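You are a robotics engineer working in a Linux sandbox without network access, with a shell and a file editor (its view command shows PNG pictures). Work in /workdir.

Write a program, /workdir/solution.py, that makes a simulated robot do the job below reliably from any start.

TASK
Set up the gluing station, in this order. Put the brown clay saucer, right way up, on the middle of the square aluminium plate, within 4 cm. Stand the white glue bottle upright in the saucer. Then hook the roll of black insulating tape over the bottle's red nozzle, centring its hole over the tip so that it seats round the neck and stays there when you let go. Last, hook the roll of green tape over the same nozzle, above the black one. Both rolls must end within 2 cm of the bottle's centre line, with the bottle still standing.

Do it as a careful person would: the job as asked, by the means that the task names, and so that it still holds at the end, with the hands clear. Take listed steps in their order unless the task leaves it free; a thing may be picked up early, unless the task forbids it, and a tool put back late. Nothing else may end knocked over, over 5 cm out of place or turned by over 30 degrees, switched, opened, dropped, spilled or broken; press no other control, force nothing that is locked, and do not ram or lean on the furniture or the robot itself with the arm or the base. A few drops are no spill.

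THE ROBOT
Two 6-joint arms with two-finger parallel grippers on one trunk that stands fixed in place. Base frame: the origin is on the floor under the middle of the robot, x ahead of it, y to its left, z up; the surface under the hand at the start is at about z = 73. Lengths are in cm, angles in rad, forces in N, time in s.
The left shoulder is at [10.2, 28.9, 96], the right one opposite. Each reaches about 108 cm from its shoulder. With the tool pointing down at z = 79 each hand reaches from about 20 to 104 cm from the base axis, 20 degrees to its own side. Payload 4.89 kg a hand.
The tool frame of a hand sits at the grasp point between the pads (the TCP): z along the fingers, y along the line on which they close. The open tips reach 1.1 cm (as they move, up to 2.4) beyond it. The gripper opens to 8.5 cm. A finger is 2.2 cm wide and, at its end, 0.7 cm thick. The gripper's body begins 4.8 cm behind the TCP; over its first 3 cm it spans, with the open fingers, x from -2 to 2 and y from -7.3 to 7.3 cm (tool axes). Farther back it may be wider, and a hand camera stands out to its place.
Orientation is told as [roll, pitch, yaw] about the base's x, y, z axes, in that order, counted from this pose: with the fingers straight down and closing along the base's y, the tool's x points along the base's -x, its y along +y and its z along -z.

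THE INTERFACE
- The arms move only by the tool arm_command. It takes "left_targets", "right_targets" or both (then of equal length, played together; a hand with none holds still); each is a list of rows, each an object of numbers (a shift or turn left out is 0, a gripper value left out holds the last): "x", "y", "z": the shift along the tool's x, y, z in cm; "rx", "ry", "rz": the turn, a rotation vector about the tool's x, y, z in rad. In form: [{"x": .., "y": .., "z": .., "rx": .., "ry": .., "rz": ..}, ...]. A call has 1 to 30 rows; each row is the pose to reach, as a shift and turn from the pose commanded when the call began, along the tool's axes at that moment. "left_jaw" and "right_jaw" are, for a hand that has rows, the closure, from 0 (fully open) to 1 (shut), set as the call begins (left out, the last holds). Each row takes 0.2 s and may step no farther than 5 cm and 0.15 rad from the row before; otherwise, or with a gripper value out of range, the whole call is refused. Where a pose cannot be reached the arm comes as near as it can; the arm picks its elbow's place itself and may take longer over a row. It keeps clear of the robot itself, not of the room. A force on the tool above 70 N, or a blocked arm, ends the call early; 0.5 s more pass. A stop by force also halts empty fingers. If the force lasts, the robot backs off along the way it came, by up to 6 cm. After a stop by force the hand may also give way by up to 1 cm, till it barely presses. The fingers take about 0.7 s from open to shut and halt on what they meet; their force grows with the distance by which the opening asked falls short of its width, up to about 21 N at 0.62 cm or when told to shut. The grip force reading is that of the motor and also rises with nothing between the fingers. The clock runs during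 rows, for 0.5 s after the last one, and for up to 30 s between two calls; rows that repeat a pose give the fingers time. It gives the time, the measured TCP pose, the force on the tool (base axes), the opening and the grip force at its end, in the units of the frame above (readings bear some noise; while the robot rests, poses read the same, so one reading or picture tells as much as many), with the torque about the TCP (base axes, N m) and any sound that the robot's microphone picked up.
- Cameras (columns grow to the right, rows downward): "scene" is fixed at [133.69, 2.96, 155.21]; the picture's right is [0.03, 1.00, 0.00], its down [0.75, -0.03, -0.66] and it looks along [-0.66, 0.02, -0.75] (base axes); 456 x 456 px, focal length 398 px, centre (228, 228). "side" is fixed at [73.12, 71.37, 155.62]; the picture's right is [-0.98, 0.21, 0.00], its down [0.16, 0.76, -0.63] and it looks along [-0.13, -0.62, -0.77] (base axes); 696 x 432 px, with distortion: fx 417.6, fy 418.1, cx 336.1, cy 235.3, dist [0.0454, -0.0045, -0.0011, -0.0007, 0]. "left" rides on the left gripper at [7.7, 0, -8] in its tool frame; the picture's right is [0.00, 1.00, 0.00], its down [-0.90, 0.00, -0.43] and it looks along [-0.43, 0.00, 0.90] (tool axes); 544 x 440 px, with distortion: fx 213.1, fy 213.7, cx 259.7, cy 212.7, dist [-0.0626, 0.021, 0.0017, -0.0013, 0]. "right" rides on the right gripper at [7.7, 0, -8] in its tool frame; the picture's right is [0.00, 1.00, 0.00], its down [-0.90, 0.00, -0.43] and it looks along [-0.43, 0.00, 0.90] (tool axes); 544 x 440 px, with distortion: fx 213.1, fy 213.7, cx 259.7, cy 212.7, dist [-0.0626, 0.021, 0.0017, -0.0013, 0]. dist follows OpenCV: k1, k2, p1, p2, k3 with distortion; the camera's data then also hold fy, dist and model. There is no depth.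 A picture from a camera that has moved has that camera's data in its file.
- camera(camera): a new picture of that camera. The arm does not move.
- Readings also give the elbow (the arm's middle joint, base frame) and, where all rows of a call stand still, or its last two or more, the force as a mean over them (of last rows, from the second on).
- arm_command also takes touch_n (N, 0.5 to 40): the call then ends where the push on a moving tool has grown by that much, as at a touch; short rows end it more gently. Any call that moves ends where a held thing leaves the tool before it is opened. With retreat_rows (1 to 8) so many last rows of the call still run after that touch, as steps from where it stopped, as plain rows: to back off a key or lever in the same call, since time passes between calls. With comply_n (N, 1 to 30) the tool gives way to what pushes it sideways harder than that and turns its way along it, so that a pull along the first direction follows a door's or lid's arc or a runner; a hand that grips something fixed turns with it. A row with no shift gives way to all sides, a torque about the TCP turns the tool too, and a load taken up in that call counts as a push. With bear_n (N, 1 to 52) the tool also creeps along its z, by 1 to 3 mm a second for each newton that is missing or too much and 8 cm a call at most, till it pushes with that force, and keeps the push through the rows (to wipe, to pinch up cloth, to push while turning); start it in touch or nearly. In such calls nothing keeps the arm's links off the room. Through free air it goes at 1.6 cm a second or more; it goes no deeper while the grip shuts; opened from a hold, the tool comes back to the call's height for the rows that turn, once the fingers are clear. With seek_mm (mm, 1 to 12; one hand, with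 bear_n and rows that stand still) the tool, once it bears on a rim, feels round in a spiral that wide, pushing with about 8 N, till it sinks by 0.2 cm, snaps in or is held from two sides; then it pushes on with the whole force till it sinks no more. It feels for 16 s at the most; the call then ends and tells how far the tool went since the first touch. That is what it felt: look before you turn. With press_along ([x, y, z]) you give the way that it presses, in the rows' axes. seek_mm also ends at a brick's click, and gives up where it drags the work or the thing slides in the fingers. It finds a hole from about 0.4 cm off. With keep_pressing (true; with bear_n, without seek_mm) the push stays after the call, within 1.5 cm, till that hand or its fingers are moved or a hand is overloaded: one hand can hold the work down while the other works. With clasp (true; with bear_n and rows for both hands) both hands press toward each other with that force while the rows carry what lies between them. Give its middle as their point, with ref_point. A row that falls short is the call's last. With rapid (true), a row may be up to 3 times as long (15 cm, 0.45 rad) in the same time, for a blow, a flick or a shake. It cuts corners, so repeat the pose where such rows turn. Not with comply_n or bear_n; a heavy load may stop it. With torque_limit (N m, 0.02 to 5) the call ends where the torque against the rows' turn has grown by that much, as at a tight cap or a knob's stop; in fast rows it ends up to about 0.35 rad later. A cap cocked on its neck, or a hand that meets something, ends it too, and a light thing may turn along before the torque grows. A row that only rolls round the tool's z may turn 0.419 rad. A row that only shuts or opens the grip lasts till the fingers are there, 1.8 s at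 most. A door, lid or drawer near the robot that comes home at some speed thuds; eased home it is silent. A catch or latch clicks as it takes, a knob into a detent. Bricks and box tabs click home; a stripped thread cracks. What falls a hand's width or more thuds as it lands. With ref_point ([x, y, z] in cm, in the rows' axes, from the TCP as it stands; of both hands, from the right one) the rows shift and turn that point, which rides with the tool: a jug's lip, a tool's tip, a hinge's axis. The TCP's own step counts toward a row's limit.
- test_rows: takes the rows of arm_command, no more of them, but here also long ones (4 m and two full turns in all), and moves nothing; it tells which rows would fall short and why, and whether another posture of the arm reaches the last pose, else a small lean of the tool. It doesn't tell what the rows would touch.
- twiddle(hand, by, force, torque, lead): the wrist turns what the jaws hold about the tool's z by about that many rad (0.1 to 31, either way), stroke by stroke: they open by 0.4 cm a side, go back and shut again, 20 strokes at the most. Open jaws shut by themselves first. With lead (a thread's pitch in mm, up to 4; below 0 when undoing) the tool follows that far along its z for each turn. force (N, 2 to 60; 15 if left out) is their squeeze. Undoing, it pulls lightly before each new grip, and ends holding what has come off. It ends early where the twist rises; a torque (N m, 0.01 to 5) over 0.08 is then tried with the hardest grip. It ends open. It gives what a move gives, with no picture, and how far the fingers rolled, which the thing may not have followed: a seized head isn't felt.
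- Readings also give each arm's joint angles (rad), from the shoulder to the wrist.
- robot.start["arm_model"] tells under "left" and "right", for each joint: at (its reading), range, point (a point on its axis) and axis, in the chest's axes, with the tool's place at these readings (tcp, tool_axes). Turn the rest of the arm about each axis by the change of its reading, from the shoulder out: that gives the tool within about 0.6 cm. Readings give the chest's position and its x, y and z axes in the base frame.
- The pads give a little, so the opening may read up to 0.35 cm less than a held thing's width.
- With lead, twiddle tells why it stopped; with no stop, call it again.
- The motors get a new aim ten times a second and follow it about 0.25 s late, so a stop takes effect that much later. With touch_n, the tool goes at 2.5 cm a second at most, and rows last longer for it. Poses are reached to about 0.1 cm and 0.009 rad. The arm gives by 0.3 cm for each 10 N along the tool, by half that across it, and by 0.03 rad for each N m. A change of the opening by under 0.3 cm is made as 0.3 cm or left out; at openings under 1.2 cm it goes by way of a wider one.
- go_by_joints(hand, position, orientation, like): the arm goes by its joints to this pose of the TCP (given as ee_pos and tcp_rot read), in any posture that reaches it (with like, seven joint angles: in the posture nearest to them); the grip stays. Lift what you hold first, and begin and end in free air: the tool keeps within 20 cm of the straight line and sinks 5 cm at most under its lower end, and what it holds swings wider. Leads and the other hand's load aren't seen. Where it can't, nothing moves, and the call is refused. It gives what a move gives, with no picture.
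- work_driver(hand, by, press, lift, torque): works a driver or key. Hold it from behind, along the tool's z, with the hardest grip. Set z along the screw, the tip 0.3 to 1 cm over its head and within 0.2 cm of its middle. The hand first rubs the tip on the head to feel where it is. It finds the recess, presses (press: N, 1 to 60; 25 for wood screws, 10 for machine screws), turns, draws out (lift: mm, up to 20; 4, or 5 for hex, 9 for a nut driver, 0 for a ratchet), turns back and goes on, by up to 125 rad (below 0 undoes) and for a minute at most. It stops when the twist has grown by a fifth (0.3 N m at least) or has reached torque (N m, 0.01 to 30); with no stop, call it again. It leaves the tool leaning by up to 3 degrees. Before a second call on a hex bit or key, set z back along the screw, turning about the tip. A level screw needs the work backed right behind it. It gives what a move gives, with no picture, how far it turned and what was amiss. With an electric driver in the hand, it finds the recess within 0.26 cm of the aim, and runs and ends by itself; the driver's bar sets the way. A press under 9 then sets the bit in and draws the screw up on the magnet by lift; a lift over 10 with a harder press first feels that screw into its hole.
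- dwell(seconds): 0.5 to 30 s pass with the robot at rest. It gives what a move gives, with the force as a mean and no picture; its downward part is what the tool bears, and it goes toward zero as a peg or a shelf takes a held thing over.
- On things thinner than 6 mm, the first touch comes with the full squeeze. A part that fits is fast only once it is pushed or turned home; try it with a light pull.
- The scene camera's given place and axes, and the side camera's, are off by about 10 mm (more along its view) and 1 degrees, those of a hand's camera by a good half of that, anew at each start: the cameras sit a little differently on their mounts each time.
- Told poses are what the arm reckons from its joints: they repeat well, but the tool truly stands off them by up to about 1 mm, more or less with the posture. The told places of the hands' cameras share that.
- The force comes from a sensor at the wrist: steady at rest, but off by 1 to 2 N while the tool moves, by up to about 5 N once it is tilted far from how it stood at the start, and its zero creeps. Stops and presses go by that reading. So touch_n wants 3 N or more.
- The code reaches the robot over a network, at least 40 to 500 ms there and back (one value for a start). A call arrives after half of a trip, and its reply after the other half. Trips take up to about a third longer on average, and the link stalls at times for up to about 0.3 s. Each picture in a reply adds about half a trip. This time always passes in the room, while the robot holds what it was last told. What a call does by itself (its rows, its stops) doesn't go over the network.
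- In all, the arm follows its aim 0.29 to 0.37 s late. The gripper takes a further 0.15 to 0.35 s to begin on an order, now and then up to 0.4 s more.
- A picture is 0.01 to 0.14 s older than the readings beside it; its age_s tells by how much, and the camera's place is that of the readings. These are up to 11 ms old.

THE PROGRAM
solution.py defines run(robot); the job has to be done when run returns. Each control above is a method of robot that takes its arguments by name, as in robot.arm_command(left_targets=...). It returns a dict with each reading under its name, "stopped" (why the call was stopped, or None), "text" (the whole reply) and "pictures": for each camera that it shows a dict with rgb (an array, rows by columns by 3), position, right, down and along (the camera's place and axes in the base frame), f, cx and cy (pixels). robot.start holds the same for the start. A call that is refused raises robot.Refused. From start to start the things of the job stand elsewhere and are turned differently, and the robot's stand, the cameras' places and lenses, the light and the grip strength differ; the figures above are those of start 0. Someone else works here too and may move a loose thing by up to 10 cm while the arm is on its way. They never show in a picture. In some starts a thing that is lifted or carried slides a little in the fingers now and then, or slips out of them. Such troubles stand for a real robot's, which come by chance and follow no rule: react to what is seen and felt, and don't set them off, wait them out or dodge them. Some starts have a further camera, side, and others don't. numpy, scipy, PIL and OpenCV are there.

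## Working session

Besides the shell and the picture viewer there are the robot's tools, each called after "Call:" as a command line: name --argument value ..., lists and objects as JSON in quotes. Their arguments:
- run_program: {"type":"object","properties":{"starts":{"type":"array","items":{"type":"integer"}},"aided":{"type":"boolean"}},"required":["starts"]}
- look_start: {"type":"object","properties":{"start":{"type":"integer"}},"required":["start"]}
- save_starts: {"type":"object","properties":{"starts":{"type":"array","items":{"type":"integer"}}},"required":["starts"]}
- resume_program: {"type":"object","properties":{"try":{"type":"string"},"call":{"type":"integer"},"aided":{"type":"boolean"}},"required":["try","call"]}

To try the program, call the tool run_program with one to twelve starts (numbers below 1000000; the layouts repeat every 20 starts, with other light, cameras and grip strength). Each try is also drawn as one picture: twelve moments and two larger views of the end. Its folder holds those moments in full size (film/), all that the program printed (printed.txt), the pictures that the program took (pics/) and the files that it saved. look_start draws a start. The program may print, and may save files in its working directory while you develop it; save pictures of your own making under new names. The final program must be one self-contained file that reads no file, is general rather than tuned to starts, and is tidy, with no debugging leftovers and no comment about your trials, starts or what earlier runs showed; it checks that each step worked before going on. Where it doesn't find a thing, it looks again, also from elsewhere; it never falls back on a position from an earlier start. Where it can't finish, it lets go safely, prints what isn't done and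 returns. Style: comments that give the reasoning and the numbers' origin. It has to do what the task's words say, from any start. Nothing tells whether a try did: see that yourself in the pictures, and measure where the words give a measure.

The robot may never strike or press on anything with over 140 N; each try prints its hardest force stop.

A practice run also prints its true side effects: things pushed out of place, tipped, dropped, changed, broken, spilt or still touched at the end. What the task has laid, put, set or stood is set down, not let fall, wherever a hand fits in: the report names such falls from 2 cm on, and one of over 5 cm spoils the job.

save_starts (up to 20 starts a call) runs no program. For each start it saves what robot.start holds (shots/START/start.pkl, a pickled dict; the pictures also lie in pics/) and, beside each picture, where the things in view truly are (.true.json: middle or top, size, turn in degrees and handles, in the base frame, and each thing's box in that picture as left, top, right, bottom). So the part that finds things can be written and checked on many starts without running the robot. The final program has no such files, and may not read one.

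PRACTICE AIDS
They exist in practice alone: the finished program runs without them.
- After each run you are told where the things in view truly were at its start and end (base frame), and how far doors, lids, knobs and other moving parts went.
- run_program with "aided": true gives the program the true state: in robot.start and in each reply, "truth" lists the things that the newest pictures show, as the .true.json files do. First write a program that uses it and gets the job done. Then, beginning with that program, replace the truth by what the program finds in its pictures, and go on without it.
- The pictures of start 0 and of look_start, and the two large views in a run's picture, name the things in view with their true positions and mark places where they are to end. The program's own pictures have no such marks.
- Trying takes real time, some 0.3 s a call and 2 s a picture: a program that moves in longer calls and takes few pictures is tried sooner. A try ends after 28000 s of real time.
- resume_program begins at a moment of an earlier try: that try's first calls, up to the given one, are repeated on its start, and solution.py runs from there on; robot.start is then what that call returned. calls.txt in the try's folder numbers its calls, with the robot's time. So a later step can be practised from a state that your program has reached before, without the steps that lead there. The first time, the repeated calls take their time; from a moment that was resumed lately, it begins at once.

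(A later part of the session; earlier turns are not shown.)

```bash
cd /workdir/dev; cat p7*.py
```

```text
# ---------------------------------------------------------------- the job

TRAVEL_Z = PLATE_Z + SAUCER_FLOOR + BOTTLE_H + 6     # the tips hang up to 4 cm below the TCP
NEAR = 4.5                                           # from here on, the way in is felt for
TOUCH = 3.5                                          # N: just over the moving sensor's error
BESIDE = SAUCER_R + BOTTLE_R + 2                     # from the saucer's middle, where a load rises
STRAY = 13                                           # a thing may be moved by 10 cm, or hop as far
PARK = (60, 46, 106)                                 # for the left hand; the right one mirrors it
LOOKOUTS = [(80, 22, 104), (68, 38, 104), (84, 44, 104), (62, 20, 106)]
TRIES = 8                                            # for each thing


class Hitch(Exception):
    """A try went wrong; the thing is looked for and tried again."""


def crowding(gap):
    """The cost of a gap, in cm of detour: none from 3 cm on, 45 where things would touch."""
    return 5 * max(0.0, 3 - gap) ** 2


class Station:
    """What is known of the bench, and the work on it."""

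    def __init__(self, robot):
        self.robot = robot
        self.arms = [Arm(robot, "left"), Arm(robot, "right")]
        self.saucer, self.bottle = Saucer("saucer"), Bottle("glue bottle")
        # Green tape is dull from afar, and its colour is rare, so a lower score will do.
        self.rolls = [Roll("black roll", black, dark, 0.25), Roll("green roll", green, green, 0.12)]
        self.things = [self.saucer, self.bottle] + self.rolls
        self.plate = self.plate_yaw = None
        self.clutter = np.zeros((0, 4))
        self.working = None                  # the arm that is out over the bench

    # ---- where things belong

    def beyond_plate(self, places):
        """How far places lie outside the plate's edge; negative on it."""
        local = (np.asarray(places)[..., :2] - self.plate[:2]) @ turn_by(UP * self.plate_yaw)[:2, :2]
        return np.abs(local).max(-1) - sum(PLATE_SIDES) / 4

    def on_floor(self, place):
        return at_height(place, PLATE_Z if self.beyond_plate(place) < 0 else BENCH_Z)

    def goal(self, thing):
        """Where the thing's foot belongs."""
        if thing is self.saucer:
            return self.plate
        if thing is self.bottle:
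            return at_height(self.saucer.foot, PLATE_Z + SAUCER_FLOOR)
        return self.bottle.foot + UP * (NECK_SEAT + ROLL_H * self.rolls.index(thing))

    def support(self, thing, place):
        """The height of the thing's foot if it rests squarely at this place."""
        if thing is not self.saucer:
            goal = self.goal(thing)
            if apart(place, goal) < (SAUCER_R - 1.5 if thing is self.bottle else HOLE_R):
                return goal[2]
        return self.on_floor(place)[2]

    def in_place(self, thing, slack=0.0):
        return not thing.askew and apart(thing.foot, self.goal(thing)) < thing.tolerance + slack

    # ---- looking

    def stand_at(self, arm, place):
        tcp = np.array(place, float) * [1, arm.sign, 1]
        arm.move((at_height(arm.tcp, max(arm.tcp[2], TRAVEL_Z)), arm.axes),
                 *arm.swing(tcp, slanted(arm.bearing(tcp))), opening=FULL_OPEN, settle=2)

    def park(self):
        if self.working:
            self.stand_at(self.working, PARK)
            self.working = None

    def fixed_views(self):
        names = [name for name in self.robot.start["pictures"] if name not in ("left", "right")]
        return [View(self.robot.camera(camera=name)["pictures"][name]) for name in names]

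    def look_around(self, lookout):
        """Views from both hands at a lookout, and from the fixed cameras with the arms aside."""
        self.park()
        views = []
        for arm in self.arms:
            self.stand_at(arm, lookout)
            views.append(arm.look())
            self.stand_at(arm, PARK)
        return views + self.fixed_views()

    def calibrate(self, arm):
        """Finds the camera's mount from two pictures with bench behind the pads; gives the views."""
        # The camera comes on top by half a turn of the wrist, which has room one way only.
        arm.move((arm.tcp, slanted(arm.sign * math.radians(-100), 0)))
        pictures, mounts = [self.robot.start["pictures"][arm.side]], []
        for lookout in LOOKOUTS:
            self.stand_at(arm, lookout)
            pictures.append(arm.picture())
            mount = measure_mount(pictures[-1])
            if mount is not None:
                mounts.append(mount)
            if len(mounts) == 2:
                break
        if mounts:
            arm.mount = np.mean(mounts, axis=0)
        self.stand_at(arm, PARK)
        return [View(picture, arm.mount) for picture in pictures]

    def survey(self):
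        """Finds the plate, the things and what is in the way."""
        views = [view for arm in self.arms for view in self.calibrate(arm)] + self.fixed_views()
        plate = locate_plate(views)
        for lookout in reversed(LOOKOUTS):
            if plate is None:
                views += self.look_around(lookout)
                plate = locate_plate(views)
        if plate is None:
            raise Hitch("the plate is not to be seen")
        self.plate, self.plate_yaw = plate
        clutter = map_clutter(views, bench_outline(views))
        clutter = clutter[self.beyond_plate(clutter) > 1.5]
        for thing in self.things:
            thing.foot = self.spot(thing, views, True)
            if thing.foot is not None:
                clutter = clutter[apart(clutter, thing.foot) > thing.outline[0][1] + 1.5]
        self.clutter = clutter

    def spot(self, thing, views, allowed):
        """Roughly where the thing stands upright, in the allowed cells of the plan; or None."""
        place = locate(views, [thing.score(view) * allowed for view in views], thing.least_score)
        return None if place is None else self.on_floor(place)

    def spot_fallen(self, thing, views, allowed):
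        """The same for a thing that may lie any way. What was there from the first is left out."""
        free = np.ones(PLAN.shape[:2], bool)
        free[tuple(np.round((self.clutter[:, :2] - PLAN[0, 0]) / CELL).astype(int).T)] = False
        middle = locate_blob(views, thing.colour, thing.blob, ndimage.minimum_filter(free, 3) & allowed)
        return None if middle is None else middle - UP * thing.middle

    def measure(self, thing, view):
        """Its exact foot if it rests squarely at its place or near it; else None."""
        foot = thing.measure(view, at_height(thing.foot, self.support(thing, thing.foot)))
        if foot is None and thing in self.rolls and apart(thing.foot, self.bottle.foot) < STRAY:
            foot = thing.measure(view, self.goal(thing))
        if foot is None:
            guess = self.spot(thing, [view], within(thing.foot, STRAY))
            foot = None if guess is None else thing.measure(view, guess)
        if foot is None:
            return None
        # A distance from apparent size errs by its square, so a support that fits is the better guide.
        z, mark = self.support(thing, foot), foot + UP * thing.mark
        if abs(foot[2] - z) > thing.height_doubt + np.sum((mark - view.place) ** 2) / 900:
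            return None
        return at_height(view.at_level(mark, z + thing.mark), z)

    def watch(self, arm, thing):
        """Looks until the thing lies still, and notes its place; gives the view and whether it was seen."""
        for _ in range(6):
            view, before = arm.look(), thing.foot
            foot = self.measure(thing, view)
            if foot is None:
                return view, False
            thing.foot = foot
            if apart(foot, before) < 0.4:
                break
            self.robot.dwell(seconds=0.5)
        return view, True

    def inspect(self, arm, thing, view):
        """Adds two slanting views to the plumb one; gives the foot and axis however it lies, or None."""
        above, views = arm.tcp, [view]
        for aside in (-45, 45):
            tcp = above - 18 * heading(arm.bearing(above, aside))       # some 30 degrees off plumb
            arm.move((tcp, slanted(arm.bearing(tcp))), settle=2)
            views.append(arm.look())
        guess = self.spot_fallen(thing, views, within(above, STRAY + thing.middle))
        if guess is None:
            return None
        middle, axis, contrast = fit_pose(views, guess + UP * thing.middle, thing.parts)
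        return (middle - UP * thing.middle, axis) if contrast > 0.35 else None

    def look_over(self, thing, place):
        """Brings a hand's camera plumb above the thing and measures it; that view, or None."""
        for _ in range(3):
            arm = self.go_above(place)
            if arm is None:
                return None
            thing.foot, thing.axis, thing.askew = place, UP, False
            view, squarely = self.watch(arm, thing)
            if thing.upset or not squarely:
                lie = self.inspect(arm, thing, view)
                if lie is not None and not (squarely and abs(lie[1][2]) > math.cos(thing.level)):
                    (thing.foot, thing.axis), thing.askew = lie, True
                elif not squarely:
                    return None
                thing.upset = thing.askew
            if apart(place, thing.foot) < 2.5:
                return view
            place = thing.foot
        return None

    def find(self, thing):
        """Looks for the thing where it was, then from all lookouts in turn; gives the view from above it."""
        view = None if thing.foot is None else self.look_over(thing, thing.foot)
        allowed = np.ones(PLAN.shape[:2], bool)
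        for lookout in LOOKOUTS:
            views = None if view else self.look_around(lookout)
            for spot in (self.spot, self.spot_fallen) * 2:
                place = None if view else spot(thing, views, allowed)
                if place is not None:
                    view = self.look_over(thing, place)
                    allowed &= ~within(place, 4)
        if view is None:
            thing.foot = None
        return view

    def still_done(self, thing, view):
        """Checks an earlier step on a picture taken for a later one; if in doubt, it gets a look of its own."""
        foot = self.measure(thing, view)
        if foot is not None:
            thing.foot = foot
        thing.done = foot is not None and self.in_place(thing, slack=1.5)
        return thing.done

    # ---- planning

    def obstacles(self, but):
        others = [thing.columns() for thing in self.things if thing is not but and thing.foot is not None]
        return np.vstack([self.clutter] + others)

    def rank(self, arm, thing, foot, stances, columns):
        """Of the (cost, stance), those in which the arm can hold the thing at foot, roomiest first."""
        ranked = []
        for cost, stance in stances:
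            low = thing.pose(arm, foot, stance)
            poses = [(at_height(low[0], TRAVEL_Z), low[1]), thing.pose(arm, foot, stance, NEAR), low]
            spheres = arm.spheres(poses, thing.gap)
            if spheres:
                ranked.append((cost + crowding(min(clearance(s, columns) for s in spheres)), stance))
        return sorted(ranked)

    def choose_grasp(self, thing, view):
        """The arm, and its stances here and at the goal, with most room and least stretch."""
        columns = np.vstack([self.obstacles(thing), map_litter(view, self.on_floor(thing.foot), thing.outline[0][1])])
        goal, options = self.goal(thing), []
        for arm in self.arms:
            ends = self.rank(arm, thing, goal, thing.stances(arm, goal), self.obstacles(thing))
            for cost, stance in self.rank(arm, thing, thing.foot, thing.grasps(arm), columns) if ends else ():
                cost += ends[0][0] + apart(arm.points[0], thing.foot) / 3 + 5 * (arm is not self.working)
                cost += sum(15 for missed in thing.missed if abs(missed - stance[0]) < 0.3)
                options.append((cost, arm.side, stance, ends[0][1], arm))
        if not options:
            raise Hitch("it is out of reach")
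        _, _, stance, end_stance, arm = min(options)
        return arm, stance, end_stance

    def plan_carry(self, arm, thing, stance, end, end_stance):
        """Poses that lift the held thing and carry it to above end: low and straight where there is room."""
        columns, start, droop = self.obstacles(thing), thing.foot, UP * thing.droop()
        hangs_on = columns[apart(columns, start) < ROLL_R, 2].max(initial=start[2])
        lowest = max(thing.carry_z, start[2] + 1.5, hangs_on + 1.5) + droop[2]
        routes = [(apart(start, via) + apart(via, end) + 4 * rise, rise, via)
                  for via in (start + end) / 2 + np.mgrid[-24:25:8, -24:25:8, 0:1].reshape(3, -1).T
                  for rise in (0, 2.5, 5, 9, 14, 20)]
        best_cost, best = np.inf, None
        for cost, rise, via in sorted(routes, key=lambda route: route[0]):
            if cost >= best_cost:
                break
            legs = [np.linspace(a, b, int(apart(a, b) / thing.pace) + 3)[1:] for a, b in ((start, via), (via, end))]
            feet = [at_height(place, lowest + rise) for place in np.vstack([start] + legs)]
            # What is under the load counts a little too: that is what it would fall on.
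            cost += sum(crowding(clearance(thing.spheres(foot - droop), columns) + 1.5)
                        + 0.05 * crowding(clearance(thing.spheres(at_height(foot, BENCH_Z)), columns))
                        for foot in feet)
            if cost < best_cost:
                poses = [thing.pose(arm, *step) for step in zip(feet, np.linspace(stance, end_stance, len(feet)))]
                spheres = arm.spheres(poses, thing.squeeze + 1)
                cost += sum(crowding(clearance(s, columns) + 0.5) for s in spheres) if spheres else np.inf
                if cost < best_cost:
                    best_cost, best = cost, poses
        if best is None:
            raise Hitch("there is no way to carry it")
        return best

    # ---- the empty hand

    def travel(self, arm, pose, opening):
        """Takes the empty hand up, across above everything, and down to the pose."""
        if self.working is not arm:
            self.park()
            self.working = arm
        arm.move((at_height(arm.tcp, max(arm.tcp[2], TRAVEL_Z)), arm.axes),
                 *arm.swing(at_height(pose[0], TRAVEL_Z), pose[1]), pose, opening=opening, settle=2)
        if np.linalg.norm(arm.tcp - pose[0]) > 1:
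            raise Hitch("the arm fell short")

    def go_above(self, place):
        """Puts the nearer hand's camera plumb above a place; gives that arm, None if none gets there."""
        arms = sorted(self.arms, key=lambda arm: apart(arm.points[0], place) - 20 * (arm is self.working))
        for arm, inward in itertools.product(arms, (20, 10, 40)):
            pose = at_height(place, TRAVEL_Z), slanted(arm.bearing(place, inward))
            if arm.spheres([pose], FULL_OPEN):
                self.travel(arm, pose, FULL_OPEN)
                return arm
        return None

    def check_unmoved(self, arm, thing):
        """A look on the way in; one view can only check a thing that rests squarely."""
        before = thing.foot
        if not thing.askew and (not self.watch(arm, thing)[1] or apart(before, thing.foot) > 1.3):
            raise Hitch("it has been moved")
        if thing is self.saucer:
            thing.foot = before              # seen from the side, its thick rim misleads by 0.5 cm

    def come_in(self, arm, thing, stance):
        """Brings the open pads to either side of the thing, looking as they come."""
        near = thing.pose(arm, thing.foot, stance, NEAR)
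        self.travel(arm, (near[0] + 6 * UP, near[1]), thing.gap)
        self.check_unmoved(arm, thing)
        arm.move(thing.pose(arm, thing.foot, stance, NEAR), step=2, settle=1, touch=10 if thing.askew else None)
        self.check_unmoved(arm, thing)
        aim = thing.foot
        pose = thing.pose(arm, aim, stance)
        arm.move(pose, step=0.7, touch=6, settle=1)
        if np.linalg.norm(arm.tcp - pose[0]) > 0.6:
            thing.missed.append(stance[0])
            raise Hitch("the fingers met something on the way in")
        if thing is not self.saucer:
            self.check_unmoved(arm, thing)
            if apart(aim, thing.foot) > 0.3:
                arm.move(thing.pose(arm, thing.foot, stance), step=0.5)

    def grip(self, arm, thing, stance):
        arm.set_opening(thing.squeeze)
        if not arm.holds() or arm.opening > thing.squeeze + 1.5:
            thing.missed.append(stance[0])
            raise Hitch("the grasp did not take")

    def let_go(self, arm, thing):
        """Opens a little first, so that a thing which stands askew settles between the pads."""
        for opening in (min(thing.gap, thing.squeeze + 2.3), thing.gap):
            if arm.asked < opening:
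                arm.set_opening(opening)
        if arm.tcp[2] < TRAVEL_Z - 1:
            arm.move(arm.shifted(min(NEAR, TRAVEL_Z - arm.tcp[2]) * thing.way_out(arm.axes)), step=1.2)

    # ---- with a thing in hand

    def carry(self, arm, thing, *poses, **how):
        """Moves with the thing, and checks that it is still there."""
        stopped = arm.move(*poses, **how)
        thing.foot = arm.tcp - thing.to_tcp(arm.axes)
        if not arm.holds() or "left the tool" in (stopped or ""):
            raise Hitch("it slipped out of the fingers")
        if stopped and "touch" not in how:
            raise Hitch("the way was blocked")

    def raise_to(self, arm, thing, z, **how):
        self.carry(arm, thing, arm.shifted(UP * (z - thing.foot[2])), **how)

    def lower(self, arm, thing, z):
        """Lets the thing down by feel; its foot should meet something at z. Gives how much sooner it did."""
        for _ in range(2):
            self.raise_to(arm, thing, z - 1, step=0.17, touch=TOUCH)
            if thing.foot[2] < z + 1.5:
                break
            self.raise_to(arm, thing, thing.foot[2] + 0.5, step=0.5)     # it may have been a false touch
        return thing.foot[2] - z

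    def set_down(self, arm, thing, z):
        """Quickly to 2 cm above z, then by feel."""
        if thing.foot[2] > z + 2:
            self.raise_to(arm, thing, z + 2, step=1.5)
        self.lower(arm, thing, z)

    def slide(self, thing, view):
        """How far the thing has slid in the fingers; nothing if the view doesn't tell."""
        foot = thing.measure(view, thing.foot)
        return np.zeros(3) if foot is None else foot - thing.foot

    def put_bottle(self, arm, stance):
        """From beside the saucer over its rim, and down onto its floor."""
        bottle, view = self.bottle, arm.look()
        if not self.still_done(self.saucer, view):
            raise Hitch("the saucer is not where it was put")
        foot = self.goal(bottle) - self.slide(bottle, view)
        over = max(foot[2] + SAUCER_H + 1, bottle.foot[2])
        self.carry(arm, bottle, *(bottle.pose(arm, at_height(place, over), stance) for place in (bottle.foot, foot)),
                   step=1.5)
        self.set_down(arm, bottle, foot[2])

    def centre(self, arm, roll, slid):
        """Looks through the hole: the roll's slide, and the shift that puts the hole over the cap."""
        view = arm.look()
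        hole, foot = roll.measure(view, roll.foot + slid), self.bottle.measure(view, self.bottle.foot)
        slid = slid if hole is None else hole - roll.foot
        if foot is None:
            return slid, None
        cap = view.at_level(foot + UP * CAP_TOP, self.bottle.foot[2] + CAP_TOP)
        return slid, at_height(cap - roll.foot - slid, 0)

    def hook(self, arm, roll, stance):
        """From beside the saucer up over the tip, and down the nozzle to the seat.

        The hole has 0.2 cm of play round the cap, so it is centred twice: above the tip, and
        again just above the cap.
        """
        seat, tip, cap = self.goal(roll), self.bottle.foot[2] + BOTTLE_H, self.bottle.foot[2] + CAP_TOP
        slid = self.slide(roll, arm.look())
        over = at_height(seat, tip + 1.8) - slid
        self.carry(arm, roll, roll.pose(arm, at_height(roll.foot, over[2]), stance), roll.pose(arm, over, stance),
                   settle=1)
        slid, shift = self.centre(arm, roll, slid)
        if shift is None:
            self.bottle.done = False
            raise Hitch("the nozzle is not under it")
        # The green roll's seat is only 0.55 cm under the cap's top, hence the first limits.
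        for short in (0.45, 0.45, 1.0):
            self.carry(arm, roll, arm.shifted(shift), arm.shifted(shift + UP * (cap + 1.6 - slid[2] - roll.foot[2])),
                       step=1.2, settle=1)
            slid, shift = self.centre(arm, roll, slid)
            if shift is not None and np.linalg.norm(shift) > 0.04:
                self.carry(arm, roll, arm.shifted(shift), step=0.5)
            if self.lower(arm, roll, seat[2] - slid[2]) < short:
                return
            shift = np.zeros(3)
        raise Hitch("it does not go over the cap")

    def stand_up(self, arm, stance):
        """Raises the fallen bottle about its foot, held so lightly that it swivels between the pads."""
        bottle = self.bottle
        hinge, cap = unit(np.cross(bottle.axis, UP)), bottle.foot + UP * CAP_MID
        edge = cap - CAP_MID * bottle.axis - BOTTLE_FLAT * np.cross(hinge, bottle.axis)
        caps = [edge + turn_by(hinge * angle) @ (cap - edge) for angle in np.linspace(0, math.acos(bottle.axis[2]), 25)]
        arm.set_opening(2 * CAP_R - 0.15)
        arm.move(*(bottle.pose(arm, cap - UP * CAP_MID, stance) for cap in caps), settle=2)
        bottle.foot, bottle.axis = arm.tcp - bottle.to_tcp(arm.axes), UP

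    def set_right(self, arm, thing, stance, spot):
        """Takes a thing that lies askew to a free, flat spot and sets it down as level as the arm can.

        A roll that is let go at up to 70 degrees still falls flat.
        """
        if thing is self.bottle and thing.tilt() > 0.5:
            self.stand_up(arm, stance)
        self.grip(arm, thing, stance)
        held = unit(thing.axis @ arm.axes * [1, 0, 1])       # the pads have squared it one way
        stances = [(50 * (1 - abs(slanted(*end)[2] @ held)) ** 0.5 + abs(end[0] - stance[0]), end)
                   for _, end in thing.all_stances(arm, spot)]
        ends = self.rank(arm, thing, spot, stances, self.obstacles(thing))
        if not ends:
            raise Hitch("there is no room to set it right")
        self.carry(arm, thing, *self.plan_carry(arm, thing, stance, spot, ends[0][1]), settle=1)
        thing.axis = arm.axes @ held
        self.set_down(arm, thing, spot[2] + thing.droop())

    def bring(self, arm, thing, stance, end, end_stance):
        """Takes the thing to its goal by way of end. If the goal won't take it, it is put back."""
        start, thing.axis = thing.foot, UP
        self.grip(arm, thing, stance)
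        self.carry(arm, thing, *self.plan_carry(arm, thing, stance, end, end_stance), settle=1)
        try:
            if thing is self.saucer:
                self.set_down(arm, thing, PLATE_Z)
            elif thing is self.bottle:
                self.put_bottle(arm, end_stance)
            else:
                self.hook(arm, thing, end_stance)
        except Hitch:
            if arm.holds():
                self.carry(arm, thing, *self.plan_carry(arm, thing, end_stance, start, stance), settle=1)
                self.set_down(arm, thing, start[2])
            raise

    def attempt(self, thing, view):
        """One grasp of the thing. However it goes, the hand ends empty and clear."""
        arm, stance, end_stance = self.choose_grasp(thing, view)
        for later in self.things[self.things.index(thing):]:
            later.done = False
        beside = at_height(self.goal(thing), PLATE_Z) - BESIDE * heading(end_stance[0])
        try:
            self.come_in(arm, thing, stance)
            if thing is self.saucer:
                self.bring(arm, thing, stance, self.plate, end_stance)
            elif thing.askew:
                self.set_right(arm, thing, stance, beside)
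            else:
                self.bring(arm, thing, stance, beside, end_stance)
            thing.upset = False
        except (Hitch, self.robot.Refused):
            if arm.holds():
                arm.move((at_height(arm.tcp, BENCH_Z), arm.axes), step=0.3, touch=TOUCH)
            raise
        finally:
            self.let_go(arm, thing)

    def work(self):
        """The steps in order. A step counts as done only when a look after letting go shows it so."""
        while thing := next((thing for thing in self.things if not thing.done), None):
            try:
                view = self.find(thing)
                if view and self.in_place(thing):
                    thing.done = True
                    for earlier in self.things[:min(self.things.index(thing), 2)]:
                        self.still_done(earlier, view)
                    continue
                if view and thing.tries < TRIES:
                    self.attempt(thing, view)
            except (Hitch, self.robot.Refused) as hitch:
                print(f"The {thing.name}: {hitch}.")
                thing.upset = True
            thing.tries += 1
            if thing.foot is None or thing.tries > TRIES:
                raise Hitch(f"the {thing.name} " + ("is not to be found" if thing.foot is None else "defeats every try"))


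def run(robot):
    station = Station(robot)
    try:
        station.survey()
        station.work()
        print("The gluing station is set up.")
    except Hitch as hitch:
        print(f"Stopped, as {hitch}. Not in place:", ", ".join(t.name for t in station.things if not t.done))
    station.park()
```

```bash
cd /workdir/dev; cat p1*.py p2*.py p3*.py
```

```text
"""Sets up the gluing station: saucer on the plate, bottle in the saucer, two rolls on its nozzle.

Lengths are in cm, in the base frame unless said otherwise.

The plate lies beyond the reach of a hand that points straight down, so the hands work at a
slant, with the camera on the upper side. At that slant the camera is plumb above the grasp
point: it sees a roll as a circle and, later, the nozzle through the held roll's hole. Hole
and nozzle are thus measured in one picture, and the camera's own errors cancel.
"""
import itertools
import math

import cv2
import numpy as np
from scipy import ndimage
from scipy.optimize import least_squares
from scipy.spatial.transform import Rotation

# The things' own sizes. Heights count from what a thing stands on.
BENCH_Z = 73.0
PLATE_SIDES, PLATE_H = (28.0, 30.0), 1.3
PLATE_Z = BENCH_Z + PLATE_H
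SAUCER_R, SAUCER_H, SAUCER_FLOOR = 6.85, 2.5, 0.5
SAUCER_WALL, WALL_LEAN = 0.7, math.radians(35)      # its thickness, its lean from upright
BOTTLE_H = 17.5                                     # with the nozzle
BOTTLE_R, BOTTLE_FLAT = 3.4, 2.1                    # half the body's width and half its depth
CAP_R, CAP_TOP, CAP_MID = 1.45, 14.5, 13.7          # the cap's round side
NECK_SEAT = 12.05                                   # where the shoulder fills a roll's hole
ROLL_R, ROLL_H = 3.1, 1.9
HOLE_R, CORE_R = 1.7, 2.09                          # inner and outer edge of the card core

# The hand, from the robot's description (tool axes).
FULL_OPEN = 8.5
PAD_HALF_WIDTH = 1.1
CAMERA_AT = np.array([7.7, 0.0, -8.0])
CAMERA_AXES = np.array([[0, -0.9026, -0.4305], [1, 0, 0], [0, -0.4305, 0.9026]])
POINTING_DOWN = np.diag([-1.0, 1.0, -1.0])
SLANT = math.atan2(7.7, 8.0)                        # puts the camera plumb above the TCP

UP = np.array([0.0, 0.0, 1.0])


def turn_by(vector):
    return cv2.Rodrigues(np.asarray(vector, float))[0]


def turn_between(a, b):
    """The rotation vector, in a's axes, that takes orientation a to b."""
    return Rotation.from_matrix(a.T @ b).as_rotvec()


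def unit(vectors):
    return vectors / np.maximum(np.linalg.norm(vectors, axis=-1, keepdims=True), 1e-9)


def heading(azimuth):
    return np.array([math.cos(azimuth), math.sin(azimuth), 0.0])


def at_height(point, z):
    return np.array([point[0], point[1], z], float)


def apart(a, b):
    """Distance in plan; a may be many places."""
    return np.hypot(a[..., 0] - b[0], a[..., 1] - b[1])


# ---------------------------------------------------------------- pictures

class View:
    """A picture, with its camera's place and with colours relative to the white bench."""

    def __init__(self, picture, mount=None):
        self.place = np.array(picture["position"], float)
        self.axes = np.column_stack([picture[k] for k in ("right", "down", "along")])
        self.focal = np.array([picture["f"], picture.get("fy", picture["f"])])
        self.middle = np.array([picture["cx"], picture["cy"]])
        self.dist = np.array(picture.get("dist", np.zeros(5)), float)
        if mount is not None:
            self.tool_axes = self.axes @ CAMERA_AXES.T
            self.tcp = self.place - self.tool_axes @ CAMERA_AT
            self.set_mount(mount)
        # How far off it may show a thing on the bench: a fixed camera errs by about 1 cm and
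        # 1 degree, from a metre away; a hand's is nearer, and gets calibrated.
        self.slack = 3.0 if mount is None else 1.0
        rgb = picture["rgb"].astype(np.float32)
        # The bench fills much of every picture, so the pixels just short of the brightest
        # (those are glare and paper) give its colour under this light.
        light = rgb.sum(2)
        low, high = np.percentile(light, (72, 90))
        self.rgb = rgb / np.median(rgb[(light >= low) & (light <= high)], axis=0).astype(np.float32)

    def set_mount(self, mount):
        """Corrects a hand camera's place by its shift and turn on the hand (tool axes)."""
        self.place = self.tcp + self.tool_axes @ (CAMERA_AT + mount[:3])
        self.axes = self.tool_axes @ turn_by(mount[3:]) @ CAMERA_AXES

    def pixels(self, points):
        """Where points show, as array indices (column, row); far outside if not in view."""
        local = (points - self.place) @ self.axes
        depth = np.maximum(local[..., 2], 1e-3)
        x, y = local[..., 0] / depth, local[..., 1] / depth
        k1, k2, p1, p2, k3 = self.dist
        r2 = np.minimum(x * x + y * y, 4.0)
        gain = 1 + r2 * (k1 + r2 * (k2 + r2 * k3))
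        bent = np.stack([x * gain + 2 * p1 * x * y + p2 * (r2 + 2 * x * x),
                         y * gain + p1 * (r2 + 2 * y * y) + 2 * p2 * x * y], -1)
        return np.clip(bent * self.focal + self.middle - 0.5, -9999, 9999)

    def colours(self, points):
        """Colours at a 2-D array of points; NaN out of view."""
        return sample(self.rgb, self.pixels(points))

    def at_level(self, point, z):
        """The point at height z that shows at the same pixel."""
        return point + (point - self.place) * (z - point[2]) / (point[2] - self.place[2])


def sample(image, pixels):
    pixels = pixels.astype(np.float32)
    return cv2.remap(image, pixels[..., 0], pixels[..., 1], cv2.INTER_LINEAR,
                     borderMode=cv2.BORDER_CONSTANT, borderValue=(np.nan,) * 3)


def ramp(value, zero, one):
    return np.clip((value - zero) / (one - zero), 0, 1)


# How well colours fit each material, from 0 to 1. Ratios are used, as shade scales all three.

def clay(rgb):
    """Terracotta: green is half of red, and blue clearly less again."""
    r, g, b = np.moveaxis(rgb, -1, 0)
    return ramp((r - g) / (r + 0.05), 0.18, 0.38) * ramp((g - b) / (r - b + 0.05), 0.06, 0.15)


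def red(rgb):
    """The cap: strongly red, with green and blue alike."""
    r, g, b = np.moveaxis(rgb, -1, 0)
    return ramp((r - g - 2.5 * np.maximum(g - b, 0)) / (r + 0.08), 0.12, 0.5)


def green(rgb):
    r, g, b = np.moveaxis(rgb, -1, 0)
    return ramp((g - np.maximum(r, b)) / (g + 0.08), 0.06, 0.2)


def black(rgb):
    """Black tape shines grey from straight above, up to half as bright as the bench."""
    spread = (rgb.max(-1) - rgb.min(-1)) / (rgb.max(-1) + 0.2)
    return ramp(rgb.mean(-1), 0.72, 0.52) * ramp(spread, 0.25, 0.15)


def card(rgb):
    """The tan core of a roll."""
    r, g, b = np.moveaxis(rgb, -1, 0)
    return ramp((r - b) / (r + 0.15), 0.03, 0.18) * ramp((r - g) / (r + 0.05), 0.35, 0.22)


def tan(rgb):
    """Unbounded, for edges: how yellow a colour is. Of what is near a core, only it is."""
    return rgb[..., :2].min(-1) - rgb[..., 2]


def dark(rgb):
    """Unbounded, for edges: black tape is darker still than the plate's reflections."""
    return -np.log(rgb.mean(-1) + 0.1)


def steepest(profiles, offsets):
    """For each row, the offset of its steepest rise (to a fraction of a step) and that slope."""
    slope = np.nan_to_num(ndimage.gaussian_filter1d(profiles, 1.5, axis=1, order=1))
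    rows = np.arange(len(slope))
    peak = slope[:, 1:-1].argmax(1) + 1
    before, top, after = (slope[rows, peak + k] for k in (-1, 0, 1))
    shift = np.clip(0.5 * (after - before) / np.maximum(2 * top - before - after, 1e-9), -1, 1)
    return offsets[peak] + shift * (offsets[1] - offsets[0]), top


SPOKES = np.array([heading(a) for a in np.linspace(0, 2 * math.pi, 90, endpoint=False)])


def fit_circle(view, guess, radius, inside, reach):
    """Measures a level circle of known radius near guess; inside(colours) drops at its edge.

    The edge is sought along spokes. The circle's apparent size gives its distance, so the
    result is its middle in all three axes, with the share of its spokes that agree.
    """
    middle, share = np.array(guess, float), 0.0
    for span in (reach, reach / 2, reach / 3):
        pixel = np.linalg.norm(middle - view.place) / view.focal[0]
        offsets = np.arange(-max(span, 3 * pixel), max(span, 3 * pixel), pixel / 2)
        points = middle + SPOKES[:, None] * (radius + offsets)[None, :, None]
        found, slope = steepest(-inside(view.colours(points)), offsets)
        clear = slope > 0.012
        if clear.sum() < 20:
            return middle, 0.0
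        # To first order, a shifted and widened circle is linear in the spokes' directions.
        terms = np.column_stack([SPOKES[:, :2], np.ones(len(SPOKES))])
        triples = (np.arange(len(SPOKES))[:, None] + np.array([[0, 30, 60], [0, 15, 30]])[:, None]) % 90
        trials = np.linalg.solve(terms[triples], found[triples][..., None]).reshape(-1, 3)
        agree = (np.abs(trials @ terms.T - found) < pixel + 0.01 * radius) & clear
        agree = agree[agree.sum(1).argmax()]
        dx, dy, wider = np.linalg.lstsq(terms[agree], found[agree], rcond=None)[0]
        if abs(wider) > 0.4 * radius:
            return middle, 0.0
        middle = view.place + (middle + [dx, dy, 0] - view.place) * radius / (radius + wider)
        share = agree.mean()
    return middle, share


def outline_contrast(view, image, middles, axes, profile, width):
    """For many poses of a convex, round solid: how well the image drops at its outline, -1 to 1.

    The profile lists its circles as (height over the middle, radius). The outline's corners
    are the points of those circles that lie farthest out, in 24 directions across the sight.
    """
    sight = unit(middles.mean(0) - view.place)
    right = unit(np.cross(view.axes[:, 1], sight))
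    turns = np.linspace(0, 2 * math.pi, 24, endpoint=False)[:, None]
    outward = np.cos(turns) * right + np.sin(turns) * np.cross(sight, right)
    along = (axes @ outward.T)[..., None]
    across = outward - along * axes[:, None]
    reach = along * profile[:, 0] + np.linalg.norm(across, axis=-1, keepdims=True) * profile[:, 1]
    circles = profile[reach.argmax(-1)]
    corners = view.pixels(middles[:, None] + circles[..., :1] * axes[:, None] + circles[..., 1:] * unit(across))
    sides = np.roll(corners, -1, axis=1) - corners
    step = unit(sides[..., ::-1] * [1, -1]) * width
    drop = sum(np.tanh(4 * np.nan_to_num(sample(image, on - step) - sample(image, on + step)))
               for on in (corners + 0.25 * sides, corners + 0.75 * sides))
    return np.average(drop / 2, axis=1, weights=np.linalg.norm(sides, axis=-1) + 1e-6)


def fit_pose(views, guess, parts):
    """How well a round thing that may lie any way fits near guess; its middle and its axis.

    Outlines have many local optima, so 80 poses are improved side by side, each by the best
    of some random steps. The steps shrink, the poorer poses drop out, and the band in which
    the edge is sought narrows to 1.5 pixels.
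    """
    random = np.random.default_rng(0)
    images = [(view, colour(view.rgb).astype(np.float32), np.array(profile, float))
              for view in views for profile, colour in parts]
    best = np.column_stack([np.tile(guess, (80, 1)), unit(random.normal(size=(80, 3)))])
    for stray in 0.8 ** np.arange(15):
        steps = random.normal(size=(len(best), 800 // len(best), 6)) * stray * [0.7, 0.7, 0.7, 0.25, 0.25, 0.25]
        steps[:, 0] = 0
        poses = (best[:, None] + steps).reshape(-1, 6)
        poses[:, 3:] = unit(poses[:, 3:])
        scores = np.mean([outline_contrast(view, image, poses[:, :3], poses[:, 3:], profile, 1.5 + 2 * stray)
                          for view, image, profile in images], axis=0)
        scores[poses[:, 5] < -0.3] = -1                  # nothing lands on its head
        winners = scores.reshape(len(best), -1).argmax(1) + np.arange(len(best)) * steps.shape[1]
        best = poses[winners[np.argsort(-scores[winners])][:max(3, int(80 * stray ** 1.5))]]
    return scores.max(), best[0, :3], best[0, 3:]


def pad_outline():
    """Points on the edges of both open pads (tool axes), and for each a step to its bright side.

    The pad's dark inner face borders on the bench below and at the end, and on the finger's
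    grey side above. Its rounded corners are left out.
    """
    edges = [((-1.1, 4.35, -2.4), (-1.1, 4.35, 0.1), (-1, 0, 0), 8),      # lower edge
             ((1.1, 4.49, -2.4), (1.1, 4.49, 0.1), (0, 1, 0), 8),         # upper edge
             ((-0.4, 4.35, 1.06), (0.4, 4.35, 1.06), (0, 0, 1), 4),       # end
             ((1.1, 4.5, 0.75), (1.1, 4.85, 0.75), (0, 0, 1), 6),         # across the tip
             ((-1.1, 4.48, -2.71), (-1.1, 4.66, -2.71), (0, 0, -1), 4)]   # across the heel
    points, steps, along = [], [], []
    for side, (first, last, out, count) in itertools.product((1, -1), edges):
        mirror = np.array([1, side, 1])
        points += list(np.linspace(first, last, count) * mirror)
        steps += [np.array(out) * mirror] * count
        along += [np.subtract(last, first) * mirror] * count
    return np.array(points), np.array(steps), np.array(along)


def measure_mount(picture):
    """How a hand's camera sits on its mount, from the open pads that it shows; or None.

    The told place can be off by more than the play of the grasps, and the pads are a
    yardstick that is always in view.
    """
    view = View(picture, np.zeros(6))
    points, steps, along = (v @ view.tool_axes.T for v in pad_outline())
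    points += view.tcp
    seen = view.pixels(points)
    normals = (view.pixels(points + 0.01 * along) - seen)[:, ::-1] * [1, -1]
    normals *= np.sign((normals * (view.pixels(points + 0.01 * steps) - seen)).sum(1))[:, None]
    normals /= np.linalg.norm(normals, axis=1, keepdims=True)

    def brightness(pixels):
        return np.sqrt(sample(view.rgb, pixels).mean(-1))

    # First over all shifts up to four times the told scatter, which is widest along the view.
    grid = np.mgrid[-1.4:1.41:0.14, -1.4:1.41:0.14, -3.0:3.01:0.2].reshape(3, -1).T @ CAMERA_AXES.T
    pixels = view.pixels(points - (grid @ view.tool_axes.T)[:, None])
    contrast = np.nan_to_num(brightness(pixels + 2.5 * normals) - brightness(pixels - 2.5 * normals))
    mount = np.r_[grid[np.clip(contrast, -0.2, 0.2).sum(1).argmax()], 0, 0, 0]
    scatter = np.array([0.7, 0.4, 0.9, 0.006, 0.006, 0.006])
    for span in (5, 3):
        view.set_mount(mount)
        offsets = np.arange(-span, span + 0.1, 0.5)
        seen = view.pixels(points)
        found, slope = steepest(brightness(seen[:, None] + normals[:, None] * offsets[:, None]), offsets)
        edge, clear = seen + normals * found[:, None], slope > 0.01

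        def misfit(trial):
            view.set_mount(trial)
            return np.r_[((view.pixels(points) - edge) * normals).sum(1) * clear / 0.7, trial / scatter]

        fit = least_squares(misfit, mount, loss="soft_l1", x_scale=scatter)
        mount = fit.x
    return mount if np.mean(clear & (np.abs(fit.fun[:-6]) < 1.5)) > 0.75 else None
```

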